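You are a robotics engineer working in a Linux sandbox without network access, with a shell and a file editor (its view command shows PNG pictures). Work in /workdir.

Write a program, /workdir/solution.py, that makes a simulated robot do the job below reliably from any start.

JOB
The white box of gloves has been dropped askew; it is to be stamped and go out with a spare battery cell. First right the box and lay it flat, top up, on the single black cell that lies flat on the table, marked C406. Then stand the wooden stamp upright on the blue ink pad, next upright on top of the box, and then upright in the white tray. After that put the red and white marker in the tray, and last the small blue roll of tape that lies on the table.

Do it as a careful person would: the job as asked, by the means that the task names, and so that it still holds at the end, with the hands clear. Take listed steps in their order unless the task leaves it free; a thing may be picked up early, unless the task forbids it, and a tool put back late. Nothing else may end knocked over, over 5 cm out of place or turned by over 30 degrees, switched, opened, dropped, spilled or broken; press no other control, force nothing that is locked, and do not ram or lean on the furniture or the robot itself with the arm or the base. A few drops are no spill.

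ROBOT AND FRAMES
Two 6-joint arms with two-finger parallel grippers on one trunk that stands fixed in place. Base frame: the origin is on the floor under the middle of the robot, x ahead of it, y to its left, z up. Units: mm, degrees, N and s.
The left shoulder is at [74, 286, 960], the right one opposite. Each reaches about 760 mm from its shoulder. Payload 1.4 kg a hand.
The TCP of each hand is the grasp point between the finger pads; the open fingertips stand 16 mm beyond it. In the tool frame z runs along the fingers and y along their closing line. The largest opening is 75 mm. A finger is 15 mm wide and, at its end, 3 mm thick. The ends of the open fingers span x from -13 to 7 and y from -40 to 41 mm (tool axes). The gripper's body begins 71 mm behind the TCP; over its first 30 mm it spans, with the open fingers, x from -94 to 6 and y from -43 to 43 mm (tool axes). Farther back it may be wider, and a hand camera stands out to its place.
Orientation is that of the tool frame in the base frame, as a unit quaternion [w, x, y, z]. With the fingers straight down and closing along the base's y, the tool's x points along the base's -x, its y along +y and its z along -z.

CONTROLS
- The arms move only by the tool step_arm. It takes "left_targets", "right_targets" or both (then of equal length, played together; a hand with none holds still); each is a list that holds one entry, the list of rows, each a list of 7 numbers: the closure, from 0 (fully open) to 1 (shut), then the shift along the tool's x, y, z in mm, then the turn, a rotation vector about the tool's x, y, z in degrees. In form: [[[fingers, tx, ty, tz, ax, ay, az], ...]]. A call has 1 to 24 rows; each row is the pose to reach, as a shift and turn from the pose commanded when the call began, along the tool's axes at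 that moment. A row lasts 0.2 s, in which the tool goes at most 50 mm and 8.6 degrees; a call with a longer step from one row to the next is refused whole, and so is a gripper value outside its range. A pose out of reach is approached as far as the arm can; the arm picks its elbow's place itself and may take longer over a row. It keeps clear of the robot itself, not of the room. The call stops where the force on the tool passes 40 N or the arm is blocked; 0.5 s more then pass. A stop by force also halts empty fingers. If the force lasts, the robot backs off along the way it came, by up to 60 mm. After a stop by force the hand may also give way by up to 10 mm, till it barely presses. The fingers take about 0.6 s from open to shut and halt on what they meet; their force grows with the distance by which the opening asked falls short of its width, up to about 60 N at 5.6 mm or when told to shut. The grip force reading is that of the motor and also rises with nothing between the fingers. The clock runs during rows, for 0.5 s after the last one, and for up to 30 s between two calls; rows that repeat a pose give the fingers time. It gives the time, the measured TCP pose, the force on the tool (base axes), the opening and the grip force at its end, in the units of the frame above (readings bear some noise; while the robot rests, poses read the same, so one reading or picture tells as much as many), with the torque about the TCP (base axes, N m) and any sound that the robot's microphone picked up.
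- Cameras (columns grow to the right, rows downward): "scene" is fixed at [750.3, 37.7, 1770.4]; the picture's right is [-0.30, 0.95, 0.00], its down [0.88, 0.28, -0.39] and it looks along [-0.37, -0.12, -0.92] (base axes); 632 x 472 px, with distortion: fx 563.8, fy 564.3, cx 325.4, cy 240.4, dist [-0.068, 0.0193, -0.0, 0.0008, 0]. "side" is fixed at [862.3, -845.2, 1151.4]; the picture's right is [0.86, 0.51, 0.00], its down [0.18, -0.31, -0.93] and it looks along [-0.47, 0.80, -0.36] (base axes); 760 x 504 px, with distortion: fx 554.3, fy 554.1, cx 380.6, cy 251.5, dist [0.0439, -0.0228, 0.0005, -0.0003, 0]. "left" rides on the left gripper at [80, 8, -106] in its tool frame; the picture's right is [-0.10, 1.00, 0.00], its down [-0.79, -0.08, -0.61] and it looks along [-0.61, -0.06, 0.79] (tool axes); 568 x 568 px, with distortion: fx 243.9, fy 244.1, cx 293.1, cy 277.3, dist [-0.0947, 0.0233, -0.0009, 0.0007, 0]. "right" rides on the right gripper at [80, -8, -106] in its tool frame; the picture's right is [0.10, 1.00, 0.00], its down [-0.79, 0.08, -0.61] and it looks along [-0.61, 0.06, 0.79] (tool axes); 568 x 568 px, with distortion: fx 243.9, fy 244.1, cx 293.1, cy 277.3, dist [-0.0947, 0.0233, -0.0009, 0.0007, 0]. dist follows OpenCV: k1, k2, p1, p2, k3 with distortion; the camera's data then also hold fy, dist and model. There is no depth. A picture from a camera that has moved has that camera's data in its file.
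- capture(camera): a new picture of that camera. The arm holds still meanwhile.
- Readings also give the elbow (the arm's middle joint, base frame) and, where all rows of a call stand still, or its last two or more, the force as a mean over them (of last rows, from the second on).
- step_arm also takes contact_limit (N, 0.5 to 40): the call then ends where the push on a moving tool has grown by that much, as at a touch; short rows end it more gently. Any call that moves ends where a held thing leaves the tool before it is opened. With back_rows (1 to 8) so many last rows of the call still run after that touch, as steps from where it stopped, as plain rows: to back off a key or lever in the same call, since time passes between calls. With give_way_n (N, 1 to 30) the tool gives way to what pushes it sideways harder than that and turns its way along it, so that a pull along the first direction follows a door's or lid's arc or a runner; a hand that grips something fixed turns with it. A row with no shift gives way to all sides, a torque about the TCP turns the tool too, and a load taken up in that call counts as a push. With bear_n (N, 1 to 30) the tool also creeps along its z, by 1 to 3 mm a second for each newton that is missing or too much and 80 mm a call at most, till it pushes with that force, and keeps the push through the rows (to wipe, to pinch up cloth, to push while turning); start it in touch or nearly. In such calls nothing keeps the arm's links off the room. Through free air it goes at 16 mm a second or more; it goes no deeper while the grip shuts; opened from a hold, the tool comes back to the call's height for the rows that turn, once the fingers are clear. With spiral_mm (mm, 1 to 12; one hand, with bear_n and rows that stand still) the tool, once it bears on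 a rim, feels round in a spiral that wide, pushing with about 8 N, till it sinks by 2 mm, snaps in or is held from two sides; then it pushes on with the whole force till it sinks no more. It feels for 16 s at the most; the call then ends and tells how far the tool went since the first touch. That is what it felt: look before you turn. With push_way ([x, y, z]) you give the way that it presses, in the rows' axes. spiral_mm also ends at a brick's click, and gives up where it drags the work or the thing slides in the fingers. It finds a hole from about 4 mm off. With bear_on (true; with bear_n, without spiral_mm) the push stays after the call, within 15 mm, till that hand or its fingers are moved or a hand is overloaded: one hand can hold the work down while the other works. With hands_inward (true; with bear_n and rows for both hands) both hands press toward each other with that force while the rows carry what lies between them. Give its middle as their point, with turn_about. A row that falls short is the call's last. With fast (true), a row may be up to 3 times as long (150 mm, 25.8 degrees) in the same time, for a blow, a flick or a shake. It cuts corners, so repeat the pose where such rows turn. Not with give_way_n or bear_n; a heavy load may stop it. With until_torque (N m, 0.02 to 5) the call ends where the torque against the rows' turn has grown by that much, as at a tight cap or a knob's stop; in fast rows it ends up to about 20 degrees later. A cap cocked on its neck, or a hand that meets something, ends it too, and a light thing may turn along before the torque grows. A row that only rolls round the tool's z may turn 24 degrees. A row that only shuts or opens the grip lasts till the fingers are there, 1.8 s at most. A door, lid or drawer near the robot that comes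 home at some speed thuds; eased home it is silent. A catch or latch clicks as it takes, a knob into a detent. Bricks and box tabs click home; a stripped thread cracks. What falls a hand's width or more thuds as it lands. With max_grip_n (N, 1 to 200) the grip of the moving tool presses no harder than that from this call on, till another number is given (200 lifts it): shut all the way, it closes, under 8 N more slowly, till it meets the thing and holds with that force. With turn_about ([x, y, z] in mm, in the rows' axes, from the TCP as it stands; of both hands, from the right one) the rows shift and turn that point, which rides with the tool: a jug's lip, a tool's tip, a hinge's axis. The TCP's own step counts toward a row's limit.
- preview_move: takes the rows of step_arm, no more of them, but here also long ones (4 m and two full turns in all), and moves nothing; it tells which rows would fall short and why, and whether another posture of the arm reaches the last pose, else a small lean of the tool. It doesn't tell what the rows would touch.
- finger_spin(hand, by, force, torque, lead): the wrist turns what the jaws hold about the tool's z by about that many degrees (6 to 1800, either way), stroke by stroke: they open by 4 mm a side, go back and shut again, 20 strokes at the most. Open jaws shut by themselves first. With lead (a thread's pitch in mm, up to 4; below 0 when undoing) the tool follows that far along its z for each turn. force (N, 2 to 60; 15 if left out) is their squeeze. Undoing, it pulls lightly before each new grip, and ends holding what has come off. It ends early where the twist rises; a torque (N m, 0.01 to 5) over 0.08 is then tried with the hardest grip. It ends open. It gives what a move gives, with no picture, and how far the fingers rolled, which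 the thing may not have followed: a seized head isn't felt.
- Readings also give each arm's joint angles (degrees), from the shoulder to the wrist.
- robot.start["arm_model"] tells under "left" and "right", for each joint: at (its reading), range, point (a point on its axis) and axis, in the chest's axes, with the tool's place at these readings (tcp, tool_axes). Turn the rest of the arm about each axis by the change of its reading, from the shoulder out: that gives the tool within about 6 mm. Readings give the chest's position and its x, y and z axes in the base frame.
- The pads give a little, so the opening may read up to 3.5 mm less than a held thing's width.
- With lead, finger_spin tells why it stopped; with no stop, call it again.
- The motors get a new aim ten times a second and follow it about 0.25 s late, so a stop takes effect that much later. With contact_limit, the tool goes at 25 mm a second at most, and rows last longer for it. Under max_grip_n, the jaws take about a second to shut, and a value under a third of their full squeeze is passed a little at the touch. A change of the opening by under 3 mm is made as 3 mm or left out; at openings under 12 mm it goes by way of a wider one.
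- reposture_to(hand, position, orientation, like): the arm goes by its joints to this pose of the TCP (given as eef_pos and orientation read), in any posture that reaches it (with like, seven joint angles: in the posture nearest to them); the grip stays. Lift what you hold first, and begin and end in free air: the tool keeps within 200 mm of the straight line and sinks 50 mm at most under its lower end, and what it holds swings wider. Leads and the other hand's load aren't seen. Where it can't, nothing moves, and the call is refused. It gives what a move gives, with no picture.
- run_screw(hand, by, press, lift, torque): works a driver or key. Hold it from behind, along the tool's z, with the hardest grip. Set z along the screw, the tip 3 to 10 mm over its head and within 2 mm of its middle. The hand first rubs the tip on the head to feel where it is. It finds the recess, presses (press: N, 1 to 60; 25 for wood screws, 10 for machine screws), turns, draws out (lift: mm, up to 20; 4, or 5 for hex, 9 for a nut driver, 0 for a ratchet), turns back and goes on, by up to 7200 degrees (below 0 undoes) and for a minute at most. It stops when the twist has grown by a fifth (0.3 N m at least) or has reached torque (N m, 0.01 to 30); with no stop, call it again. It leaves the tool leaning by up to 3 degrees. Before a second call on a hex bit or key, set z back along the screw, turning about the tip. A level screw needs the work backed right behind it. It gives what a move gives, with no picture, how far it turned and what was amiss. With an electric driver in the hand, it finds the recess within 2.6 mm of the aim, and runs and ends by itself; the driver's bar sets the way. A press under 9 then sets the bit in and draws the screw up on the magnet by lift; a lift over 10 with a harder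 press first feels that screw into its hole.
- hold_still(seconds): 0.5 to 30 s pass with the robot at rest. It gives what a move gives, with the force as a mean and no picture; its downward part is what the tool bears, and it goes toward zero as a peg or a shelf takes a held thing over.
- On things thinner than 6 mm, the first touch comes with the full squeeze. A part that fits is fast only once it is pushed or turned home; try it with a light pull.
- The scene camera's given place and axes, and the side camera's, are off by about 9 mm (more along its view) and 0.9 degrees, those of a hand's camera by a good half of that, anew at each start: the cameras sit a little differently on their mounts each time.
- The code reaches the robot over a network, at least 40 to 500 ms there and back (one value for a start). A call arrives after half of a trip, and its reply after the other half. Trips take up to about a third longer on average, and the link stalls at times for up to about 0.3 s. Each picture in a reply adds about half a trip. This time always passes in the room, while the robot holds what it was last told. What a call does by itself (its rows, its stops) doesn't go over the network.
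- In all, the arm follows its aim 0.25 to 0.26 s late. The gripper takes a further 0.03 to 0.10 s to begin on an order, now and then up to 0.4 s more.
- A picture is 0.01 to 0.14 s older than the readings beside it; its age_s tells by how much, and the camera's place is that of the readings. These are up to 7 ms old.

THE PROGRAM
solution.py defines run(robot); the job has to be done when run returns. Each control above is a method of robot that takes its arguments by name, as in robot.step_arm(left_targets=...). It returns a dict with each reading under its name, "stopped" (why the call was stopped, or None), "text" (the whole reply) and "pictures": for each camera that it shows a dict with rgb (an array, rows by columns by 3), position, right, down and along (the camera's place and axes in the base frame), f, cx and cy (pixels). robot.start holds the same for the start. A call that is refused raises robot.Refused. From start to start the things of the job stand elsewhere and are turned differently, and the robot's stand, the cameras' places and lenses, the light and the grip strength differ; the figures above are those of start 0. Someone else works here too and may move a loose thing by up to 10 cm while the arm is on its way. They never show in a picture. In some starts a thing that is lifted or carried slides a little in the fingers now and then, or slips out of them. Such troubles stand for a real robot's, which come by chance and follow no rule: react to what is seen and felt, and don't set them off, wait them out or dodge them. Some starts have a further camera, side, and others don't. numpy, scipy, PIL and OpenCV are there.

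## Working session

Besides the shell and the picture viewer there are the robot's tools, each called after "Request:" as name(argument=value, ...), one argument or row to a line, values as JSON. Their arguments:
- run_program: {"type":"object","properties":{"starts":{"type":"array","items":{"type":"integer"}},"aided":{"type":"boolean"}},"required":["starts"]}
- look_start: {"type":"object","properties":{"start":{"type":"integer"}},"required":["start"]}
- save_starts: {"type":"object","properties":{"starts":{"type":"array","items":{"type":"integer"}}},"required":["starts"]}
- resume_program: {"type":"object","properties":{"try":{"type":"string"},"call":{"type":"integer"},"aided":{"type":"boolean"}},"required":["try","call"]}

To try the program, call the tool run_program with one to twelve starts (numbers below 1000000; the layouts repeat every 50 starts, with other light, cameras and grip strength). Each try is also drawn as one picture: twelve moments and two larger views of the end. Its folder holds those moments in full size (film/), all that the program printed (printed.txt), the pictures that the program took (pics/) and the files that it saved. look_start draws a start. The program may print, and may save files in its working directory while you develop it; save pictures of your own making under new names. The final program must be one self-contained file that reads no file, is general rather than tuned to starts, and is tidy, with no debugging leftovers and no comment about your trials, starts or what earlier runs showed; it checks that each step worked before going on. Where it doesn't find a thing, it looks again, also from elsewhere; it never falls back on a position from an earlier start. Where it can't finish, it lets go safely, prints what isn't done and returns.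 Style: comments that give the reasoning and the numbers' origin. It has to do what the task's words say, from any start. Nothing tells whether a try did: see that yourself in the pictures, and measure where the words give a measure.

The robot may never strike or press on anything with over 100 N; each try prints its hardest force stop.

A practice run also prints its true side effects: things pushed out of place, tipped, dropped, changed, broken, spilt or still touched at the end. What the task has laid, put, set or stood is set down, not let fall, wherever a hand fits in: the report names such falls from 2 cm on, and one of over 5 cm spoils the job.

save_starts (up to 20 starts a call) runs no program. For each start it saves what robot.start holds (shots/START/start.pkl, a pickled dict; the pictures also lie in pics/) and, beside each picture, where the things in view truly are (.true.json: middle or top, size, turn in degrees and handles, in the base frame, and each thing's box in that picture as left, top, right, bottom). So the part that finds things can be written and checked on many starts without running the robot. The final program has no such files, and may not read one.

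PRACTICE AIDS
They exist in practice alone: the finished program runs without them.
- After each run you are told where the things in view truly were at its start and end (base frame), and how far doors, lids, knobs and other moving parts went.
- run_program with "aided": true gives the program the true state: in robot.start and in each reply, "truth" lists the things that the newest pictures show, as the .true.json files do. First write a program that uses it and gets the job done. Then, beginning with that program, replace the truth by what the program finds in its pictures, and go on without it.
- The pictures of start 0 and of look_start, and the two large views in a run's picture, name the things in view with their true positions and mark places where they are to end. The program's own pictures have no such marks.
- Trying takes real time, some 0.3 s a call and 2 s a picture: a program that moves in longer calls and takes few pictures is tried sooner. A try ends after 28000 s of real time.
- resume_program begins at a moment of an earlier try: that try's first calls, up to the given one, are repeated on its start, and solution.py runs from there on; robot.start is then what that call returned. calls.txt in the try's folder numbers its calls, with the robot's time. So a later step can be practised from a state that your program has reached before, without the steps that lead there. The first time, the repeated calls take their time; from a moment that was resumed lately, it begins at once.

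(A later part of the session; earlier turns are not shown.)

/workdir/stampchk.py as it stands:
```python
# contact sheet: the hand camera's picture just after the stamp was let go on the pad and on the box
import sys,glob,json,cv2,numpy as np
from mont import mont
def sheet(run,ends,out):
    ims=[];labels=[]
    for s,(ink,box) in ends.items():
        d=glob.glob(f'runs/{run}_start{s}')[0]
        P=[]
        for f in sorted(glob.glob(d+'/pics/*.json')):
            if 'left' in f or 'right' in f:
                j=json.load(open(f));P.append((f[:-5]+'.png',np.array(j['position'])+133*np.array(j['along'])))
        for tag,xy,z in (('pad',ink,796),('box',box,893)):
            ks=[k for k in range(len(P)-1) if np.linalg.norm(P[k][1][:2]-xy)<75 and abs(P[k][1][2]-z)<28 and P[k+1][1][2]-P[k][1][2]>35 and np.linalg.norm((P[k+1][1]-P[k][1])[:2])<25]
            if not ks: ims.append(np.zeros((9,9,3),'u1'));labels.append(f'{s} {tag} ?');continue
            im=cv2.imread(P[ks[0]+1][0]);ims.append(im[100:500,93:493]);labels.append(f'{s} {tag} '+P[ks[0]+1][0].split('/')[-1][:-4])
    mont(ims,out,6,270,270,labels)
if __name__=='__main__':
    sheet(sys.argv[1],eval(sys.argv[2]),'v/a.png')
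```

```bash
cd /workdir && export OMP_NUM_THREADS=1 OPENBLAS_NUM_THREADS=1 && sed -i 's/im\[100:500,93:493\]/im[30:450,83:503]/' stampchk.py && python stampchk.py 050 "{8100:((421,-192),(608,-332)),8141:((416,-367),(500,-567)),8146:((346,-205),(591,-227)),8118:((330,-161),(612,-194)),8134:((385,-290),(592,-256)),8142:((505,-101),(707,-160)),8104:((425,-101),(610,-176)),8105:((306,-314),(537,-229)),8112:((407,-160),(715,-209)),8122:((341,-452),(594,-361)),8101:((410,-225),(626,-284)),8109:((396,-273),(655,-251))}"; cat src/p3_plan.py
```

```text
# ---------------------------------------------------------------- keeping clear

# The robot's shelf, its mast and the feet of its arms, as the fixed cameras show them.
TRUNK = [Solid(cuboid((-60, 180), (-400, 400), (853, 893))), Solid(cuboid((-45, 45), (-45, 45), (893, 1600)))]
TRUNK += [Solid(lathe([(-67, 45), (45, 45)], 8) + arm_base(side)) for side in (-1, 1)]
FINGERTIP = np.array([6.5, 0, 16.5])
TOO_RISKY = 4       # about 2 mm of overlap at the fingertips, to which the soft arm gives way


class Room:
    """What one arm has to keep clear of, as the world is known now; the other arm is parked aside."""

    def __init__(self, world, hand, handled=None, carried=False):
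        self.world, self.hand, self.side = world, hand, SIDE[hand]
        solids = {name: SHAPES[name].solids for name in world.lying() if not (carried and name == handled)}
        # The stamp topples and the marker rolls at a touch, and the cell would hold up the finger under the box.
        margins = {'stamp': 10, 'marker': 4, 'cell': 2, handled: 0}
        if handled == 'box':
            # That finger's root passes 11 mm above the table: it would settle on a low thing and drag it along.
            margins.update(pad=5, tape=5)
            if 'tray' in solids:        # its thin walls could pass unnoticed between the points of level fingers
                solids['tray'] = [Solid(SHAPES['tray'].corners)]
        self.obstacles = [(world.pose(name), solids[name], margins.get(name, 0)) for name in solids]
        self.obstacles += [(np.eye(4), [solid], 0) for solid in TRUNK]
        if 'console' in world.anchor:
            self.obstacles += [(world.pose('console'), [solid], 0) for solid in FIXTURE]

    def risk(self, points, radii, error):
        """For each set of balls: every obstacle adds 1 if they touch it, and e times less for each
        `error` of room that is left."""
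        sets, spots = points.shape[:-1], np.ascontiguousarray(points.reshape(-1, 3).T, 'f4')
        radii, error = (np.broadcast_to(np.float32(a), sets).ravel() for a in (radii, error))
        worst = [((spots[2] - TABLE_Z - radii) / error).reshape(sets).min(-1)]
        for T, solids, margin in self.obstacles:
            corners, into = np.vstack([solid.corners for solid in solids]).astype('f4'), inverse(T).astype('f4')
            local = into[:3, :3] @ spots + into[:3, 3:]
            # The gap to a box around all its solids is good enough for what is far from it.
            gap = np.maximum(corners.min(0)[:, None] - local, local - corners.max(0)[:, None]).max(0)
            close = np.flatnonzero(gap < radii + margin + 6 * error)
            gap[close] = np.min([(solid.planes[:, :3] @ local[:, close] + solid.planes[:, 3:]).max(0)
                                 for solid in solids], 0)
            worst.append(((gap - radii - margin) / error).reshape(sets).min(-1))
        return np.exp(-np.maximum(worst, -8)).sum(0)

    def arm_risk(self, q, opening, load=np.empty((0, 3)), slack=0):
        """The risk at joint readings q, with a load given by points in the tool's frame."""
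        q = q + self.world.part((self.hand, 'joints'), None)
        T = forward(self.side, q)[0]
        finger = FINGER_POINTS + opening / 2 * Y
        points = np.vstack([finger, finger * [1, -1, 1], load])
        centres, radii = arm_balls(self.side, q)
        centres, radii = centres[..., :-3, :], np.r_[np.zeros(len(points)), radii[:-3]]    # not those at the shoulder
        points = np.concatenate([carry(T, points), centres], -2)
        # After a close look the fingertips are good to 1.5 mm, and the hand's attitude to 1.2 degrees.
        away = length(points - carry(T, FINGERTIP[None]))[0]
        error = 1.5 + slack + .02 * np.minimum(away, 250)
        return self.risk(points + self.world.part((self.hand, 'base'), None), radii, error)

    def reach_cost(self, poses):
        """Joint readings for stances, and what it costs that they are near the joints' limits or near a
        pose that has gone wrong."""
        q = self.world.reading_for(self.hand, poses)
        room = joint_room(q).min(-1)
        cost = np.where(room > 1.5, 3 * np.exp(-np.maximum(room, 0) / 4), np.inf)
        for T in (T for hand, T in self.world.troubles if hand == self.hand):
            cost += 4 * np.exp(-length(carry(poses[:, 0] - T, np.array([FINGERTIP, (-94, 0, -70)]))).max(-1) / 20)
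        return q, cost

    def touch_cost(self, q, opening, slack=0):
        """For sets of joint readings: 4 for the worst risk of 1."""
        risk = self.arm_risk(q.reshape(-1, 6), opening, slack=slack).reshape(q.shape[:-1]).max(-1)
        return np.where(risk < TOO_RISKY, 4 * risk, np.inf)

    def route(self, start, goal, opening, load=np.empty((0, 3))):
        """Joint readings to pass on the way to the goal, joined by straight lines in joint space;
        None if every way tried runs into something."""
        def leg_cost(a, b):
            travel = joint_travel(self.side, a, b)
            steps = np.linspace(a, b, int(travel / 15) + 2)
            # On its way the arm strays a few millimetres more than where it is watched.
            risk = self.arm_risk(steps, opening, load, slack=2.5)
            return np.inf if risk.max() > limit else travel * (1 / 300 + risk.mean() / 4)

        limit = max(1, 1.2 * self.arm_risk(np.array([start, goal]), opening, load, slack=2.5).max())
        ups, downs = ([(above, leg_cost(q, above))
                       for above in [q] + [raised(self.side, q, height) for height in (30, 70, 130, 200)]]
                      for q in (start, goal))
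        ways = [(up + leg_cost(a, b) + down, [a, b]) for i, (a, up) in enumerate(ups)
                for j, (b, down) in enumerate(downs) if up + down < np.inf and (abs(i - j) < 2 or i * j == 0)]
        if not any(cost < np.inf for cost, _ in ways) and not len(load):
            middle = np.array([0., 10, 85, 75, 90, 0])      # high and close to the robot, fingers down
            ways = [(up + leg_cost(a, middle) + leg_cost(middle, b) + down, [a, middle, b])
                    for a, up in ups for b, down in downs if up + down < np.inf]
        cost, stops = min(ways, key=lambda way: way[0], default=(np.inf, None))
        if cost == np.inf:
            return None
        return [q for q in stops if q is not start and q is not goal] + [goal]


def joint_travel(side, a, b):
    """About how far the hand goes between two sets of joint angles; a degree of turn counts as 4 mm."""
    T = forward(side, np.linspace(a, b, 7))[0]
    cosine = (np.einsum('nij,nij->n', T[1:, :3, :3], T[:-1, :3, :3]) - 1) / 2
    return 6 * max(length(np.diff(T[:, :3, 3], axis=0)).max(), 4 * np.degrees(np.arccos(min(cosine.min(), 1))))


# ---------------------------------------------------------------- grasps and set-downs

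HOVER = 55 * Z      # high enough for the open fingers to pass over what they are to take


class Grasps:
    """Ways to take a thing, as arrays with one entry for each.

    hold: the tool's pose in the thing's frame.
    way_out: the shift in the thing's frame that frees the fingers; None if they leave upward.
    """

    def __init__(self, hold, cost, width, opening, way_out=None):
        self.hold, self.cost, self.width, self.opening, self.way_out = hold, cost, width, opening, way_out

    def stand_off(self, T, index):
        """The shift that frees the fingers from the thing at T."""
        if self.way_out is None:
            return HOVER + 0 * T[..., :3, 3]
        return (T[..., :3, :3] @ self.way_out[index][..., None])[..., 0]


def _from_above(middle, headings, tilts, contacts, width, opening):
    """Grasps with a level closing line, about which the fingers lean; leaning is what lengthens the reach.
    contacts: where the thing's middle may lie between the pads, the better place first."""
    a, tilt, k = grid(headings, tilts, range(len(contacts))).T
    hold = shift(middle) @ turn(Z, a) @ turn(Y, 90 - tilt) @ AHEAD @ shift(-np.array(contacts)[k.astype(int)])
    return Grasps(hold, (tilt / 65) ** 2 + 2 * k, width, opening)


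def _pinches():
    """Only the box's 66 mm of height fit between the fingers, so it is pinched by top and bottom,
    with level fingers, somewhere along an edge that stands free."""
    holds, ways, pitches = [], [], []
    for facing, half_length, half_width in ((0, 107, 61), (90, 61, 107), (180, 107, 61), (270, 61, 107)):
        across = half_width - np.r_[8, 14, 20, 28:half_width:16]
        u, depth, skew, roll, pitch = grid(np.r_[across, -across], (17, 21, 26, 34), range(-60, 61, 10), (-90, 90),
                                           (0, 3, 6)).T
        tip = turn(Z, facing) @ shift(np.c_[depth - half_length, u, 0 * u + 33]) @ turn(Z, skew)
        # Pitching down a little keeps the wrist off the table; the pads' friction holds the box at that angle.
        holds.append(tip @ shift(-10 * X) @ turn(Y, pitch) @ shift(10 * X) @ turn(X, roll) @ AHEAD @ shift(-FINGERTIP))
        ways.append(-(depth[:, None] + 19) * turn(Z, facing)[:3, 0])
        pitches.append(pitch)
    hold, way_out, pitch = (np.concatenate(a) for a in (holds, ways, pitches))
    # The box's 4 N pry the jaws apart the harder, the shorter the pads' hold is along the lever.
    pad = grid(np.arange(-34, 8, 3), [0], np.arange(-26, 17, 3))
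    pad = carry(hold, pad[pad[:, 0] > np.interp(-pad[:, 2], -FINGER[:, 0], FINGER[:, 1])])[..., :2]
    inside = (abs(pad) < (105, 59)).all(-1)
    middle = (pad * inside[..., None]).sum(1) / np.maximum(inside.sum(1), 1)[:, None]
    along = np.einsum('npk,nk->np', pad - middle[:, None], unit(middle))
    extent = np.sqrt(12 * (along ** 2 * inside).sum(1) / np.maximum(inside.sum(1), 1))
    prying = 4 * length(middle) / np.maximum(extent, 1)
    freed = ~(abs(pad + way_out[:, None, :2]) < (120, 74)).all(-1).any(-1)      # by 13 mm
    keep = freed & (prying < 36)        # the grip has about 60 N
    return Grasps(hold[keep], ((prying / 24) ** 3 + (pitch / 8) ** 2)[keep], 66, 75, way_out[keep])


# The marker, the tape and a fallen stamp are so low that only the fingers' tips get below their middle.
GRASPS = {'box': _pinches(),
          'stamp': _from_above(62 * Z, range(0, 360, 15), (-55, -48, -20, 0, 15, 30, 40, 50, 60, 68, 75),
                               [(-3, 0, -2), (1, 0, 7)], 31, 56),
          'marker': _from_above(9 * Z, (0, 180), range(-40, 61, 5), [(3.5, 0, 10)], 17, 42),
          'tape': _from_above(10.5 * Z, range(0, 360, 10), (0, 10, 20, 30, 38, 46, 54), [(3, 0, 10)], 62, 75)}


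# Where things go in the tray, in the order in which they come: spots as (to the left, away from the robot),
# and the room wanted around them.  The marker lies aslant, so that the left arm can lean along it.
BERTHS = {'stamp': ([(-62, -28)], 0), 'marker': (np.linspace((35, -50), (-50, 50), 9), 18), 'tape': ([(52, 22)], 40)}


def set_downs(world, name, goal):
    """Poses in which the thing may end, in the goal's frame, and what each costs."""
    if goal == 'cell':
        # The box's middle stays at least 28 mm inside the cell's edges.
        spots = grid(range(-36, 37, 6), range(-30, 31, 6), range(0, 360, 10))
        x, y, a = spots[length(spots[:, :2]) < 39].T
        cost = (x ** 2 + y ** 2) / 18 ** 2 + np.sqrt(abs(np.sin(np.radians(a))))     # squarely on it is tidiest
    elif goal == 'pad':
        # Turned by 20 degrees, the stamp's 62 x 32 mm still fit on the 96 x 58 mm of ink.
        x, y, a = grid((-10, 0, 10), [0], (-20, -10, 0, 10, 20, 160, 170, 180, 190, 200)).T
        cost = (x / 20) ** 2 + (np.sin(np.radians(a)) / .5) ** 2
    elif goal == 'box':
        x, y, a = grid(range(-45, 46, 15), range(-24, 25, 12), range(0, 360, 15)).T
        cost = (x / 40) ** 2 + (y / 25) ** 2
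    elif name == 'box':
        # Back on the tray, it lies safely if the rim under it reaches 20 mm past its middle on every side.
        spots = grid(range(-60, 61, 12), range(-60, 61, 12), range(0, 360, 10))
        rim = carry(inverse(shift(spots * [1, 1, 0]) @ turn(Z, spots[:, 2])), surface('tray'))[..., :2]
        rim *= (abs(rim) < (102, 56)).all(-1, keepdims=True)
        x, y, a = spots[(rim @ turn(Z, range(0, 360, 20))[:, :2, 0].T).max(1).min(1) > 20].T
        cost = (x ** 2 + y ** 2) / 40 ** 2
    elif goal == 'free spot':
        x, y, a = grid((-15, 0, 15), (-15, 0, 15), range(0, 360, 15)).T
        cost = (x ** 2 + y ** 2) / 20 ** 2
    else:
        x, y, a = grid(range(-72, 73, 8), range(-48, 49, 8), range(0, 360, 15)).T
        T = world.pose('tray')
        berths = {key: np.array(spots) * np.sign([T[1, 0], T[0, 1]]) for key, (spots, _) in BERTHS.items()}
        cost = (length(np.c_[x, y] - berths[name].mean(0)) / 30) ** 2
        points = carry(shift(np.c_[x, y, 0 * x]) @ turn(Z, a), surface(name))[..., :2]
        for later in list(BERTHS)[list(BERTHS).index(name) + 1:]:
            gap = length(points[:, :, None] - berths[later]).min((1, 2)) - BERTHS[later][1]
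            cost += 3 * np.exp(-np.maximum(gap, -6) / 6)
        keep = (cost < 14) & (abs(points) < (91, 66)).all((1, 2))
        x, y, a, cost = x[keep], y[keep], a[keep], cost[keep]
    return shift(np.c_[x, y, 0 * x + rest_height(name, goal)]) @ turn(Z, a), cost


def surface(name):
    """Some 80 points that stand for a thing while it is carried."""
    edges = SHAPES[name].edges
    return edges[::len(edges) // 80 + 1, :3]


def stance(T, stand_off):
    """The poses that the tool passes around a grasp or a set-down at T."""
    return np.stack([T, shift(stand_off / 2) @ T, shift(stand_off) @ T, shift(HOVER) @ T], -3)


def strain_cost(side, q, hold):
    """The box's weight keeps the TCP under its aim.  Friction adds some 12 mm to that, and an arm that
    rests 80 mm off its aim counts as blocked.  That aim, too, should lie within the joints' limits."""
    aim = q - bending(side, q, hold)
    sunk = length((forward(side, aim)[0] - forward(side, q)[0])[..., :3, 3])
    return np.exp((sunk - 60) / 5) + np.maximum(-joint_room(aim), 0) / 2


def best_pairs(world, hand, name, goal, index, hold, cost):
    """Pairs these grasps (by their index in GRASPS, hold and cost) with set-downs.  Gives the best few as
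    (cost, position in index, set-down in the goal's frame)."""
    grasps, room = GRASPS[name], Room(world, hand, name, carried=True)
    local, end_cost = set_downs(world, name, goal)
    ends = world.pose(goal) @ local
    # The thing's lowest 9 mm are left out, as it is meant to touch its support.
    body = np.maximum(surface(name), [-np.inf, -np.inf, 9])
    end_cost = end_cost + 5 * np.minimum(room.risk(carry(ends, body), 0, 2.5), 8)
    total = (cost[:, None] + end_cost).ravel()
    starts = world.reading_for(hand, world.pose(name) @ hold)
    order, found = np.argsort(total), []
    for batch in np.array_split(order, len(order) // 4000 + 1):
        # What follows only adds to the costs, so it ends once no pair can beat the best.
        bound = min([pair[0] for pair in found], default=np.inf)
        if total[batch[0]] > bound:
            break
        g, e = np.divmod(batch, len(ends))
        q, extra = room.reach_cost(stance(ends[e] @ hold[g], grasps.stand_off(ends[e], index[g])))
        so_far = total[batch] + extra + (abs(q[:, 0] - starts[g]).max(-1) / (70 if name == 'box' else 200)) ** 2
        if name == 'box':
            so_far += strain_cost(SIDE[hand], q[:, -1], hold[g])
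        keep = np.argsort(so_far)[:min(500, (so_far < bound).sum())]
        if len(keep):
            # Under the box the hand comes down up to 4 mm beside its aim.
            costs = so_far[keep] + room.touch_cost(q[keep], grasps.opening, slack=1.5 * (name == 'box'))
            found += [(c, g[k], local[e[k]]) for c, k in zip(costs, keep) if c < np.inf]
    return sorted(found, key=lambda pair: pair[0])[:40]


def best_landing(world, hand, name, goal, index, hold):
    """The best set-down for a thing that is held like this, or None.  If it has slid or drooped in the fingers,
    the hand may not fit in with the thing level; it then lands on one edge."""
    if name == 'box':       # it droops about the pads, and its support presses it level again
        droop = between(hold, GRASPS[name].hold[index]) * [0, 0, 0, 1, 1, 0]
        angles = np.linspace(0, length(droop), 3)
        tipped = nudge(hold, angles[:, None] * unit(droop)) @ inverse(hold)
    else:       # it pivots about the closing line, and rights itself when it is let go
        angles, corners = np.arange(-20, 21, 5), SHAPES[name].corners
        tipped = turn(hold[:3, 1], angles)
        tipped[:, 2, 3] = corners[:, 2].min() - carry(tipped, corners)[..., 2].min(1)
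    pairs = best_pairs(world, hand, name, goal, np.full(len(angles), index), tipped @ hold, (angles / 2.5) ** 2)
    return next((end @ tipped[k] for _, k, end in pairs), None)


def pick_costs(world, hand, name, index):
    """What it costs to take the thing, as it lies now, with each of these grasps."""
    grasps, room, T = GRASPS[name], Room(world, hand, name), world.pose(name)
    poses = stance(T @ grasps.hold[index], grasps.stand_off(T, index))
    q, cost = room.reach_cost(poses)
    keep = np.flatnonzero(cost < np.inf)
    for batch in np.array_split(keep, len(keep) // 500 + 1) if len(keep) else ():
        cost[batch] += room.touch_cost(q[batch, :3], grasps.opening)
        if name == 'box':
            cost[batch] += strain_cost(SIDE[hand], q[batch, -1], grasps.hold[index[batch]])
    return cost + grasps.cost[index]


def plan(world, name, goal):
    """The best way to bring the thing to its goal, as (cost, hand, index of the grasp, set-down), or None."""
    grasps, options = GRASPS[name], []
    for hand in SIDE:
        cost = pick_costs(world, hand, name, np.arange(len(grasps.cost)))
        index = np.argsort(cost)[:min(200, (cost < np.inf).sum())]
        if len(index):
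            options += [(c, hand, index[k], end)
                        for c, k, end in best_pairs(world, hand, name, goal, index, grasps.hold[index], cost[index])]
    for option in sorted(options, key=lambda option: option[0])[:12]:
        _, hand, k, end = option
        start, stop = (world.reading_for(hand, shift(HOVER) @ T @ grasps.hold[k])
                       for T in (world.pose(name), world.pose(goal) @ end))
        load = carry(inverse(grasps.hold[k]), surface(name))
        if Room(world, hand, name, carried=True).route(start, stop, grasps.width, load):
            return option
    return None


def swept_by(world, option):
    """Points that the arm and the box take up in this way of moving the box."""
    _, hand, k, end = option
    grasps, ends = GRASPS['box'], np.array([world.pose('box'), world.pose('cell') @ end])
    tools = stance(ends @ grasps.hold[k], grasps.stand_off(ends, k))
    parts = (arm_balls(SIDE[hand], world.reading_for(hand, tools))[0], carry(tools, FINGER_POINTS),
             carry(ends, surface('box')))
    return np.vstack([part.reshape(-1, 3) for part in parts])


def in_the_way(world, option):
    """The small thing that makes moving the box much riskier than it need be, and the points from
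    which to keep it; None if there is none."""
    state, present = world.saved(), [name for name in SMALL if name in world.anchor]
    world.anchor = {name: T for name, T in world.anchor.items() if name not in present}
    bare = plan(world, 'box', 'cell')
    world.restore(state)
    if bare is None or not present or option and option[0] < bare[0] + 3:
        return None
    swept = swept_by(world, bare)
    return min(present, key=lambda name: length(carry(world.pose(name), surface(name))[:, None] - swept).min()), swept


def free_spots(world, name, avoid=np.empty((0, 3))):
    """Up to four places for the thing with room around them, near the middle of where both hands reach."""
    spots = grid(range(300, 521, 10), range(-300, 301, 10), [TABLE_Z + 40])
    # Between the things that are on it, there surely is table.
    sides = ConvexHull([world.pose(other)[:2, 3] for other in world.anchor]).equations
    outside = np.maximum((spots[:, :2] @ sides[:, :2].T + sides[:, 2]).max(1), 0)
    points = np.vstack([avoid] + [carry(world.pose(other), np.vstack([SHAPES[other].corners, surface(other)]))
                                  for other in world.lying() if other != name])
    room = np.array([length(points - spot).min() for spot in spots])
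    cost = outside / 5 + np.exp((130 - room) / 25) + (length(spots[:, :2] - [400, 0]) / 200) ** 2
    cost[world.floor_under('stamp', spots[:, :2]) > TABLE_Z] = np.inf
    good = cost <= max(cost.min(), 8)       # that leaves 78 mm of room, a little over the marker's half length
    return scattered(SHAPES[name], shift(spots[good] - 40 * Z), -cost[good], 70)[:4]
```

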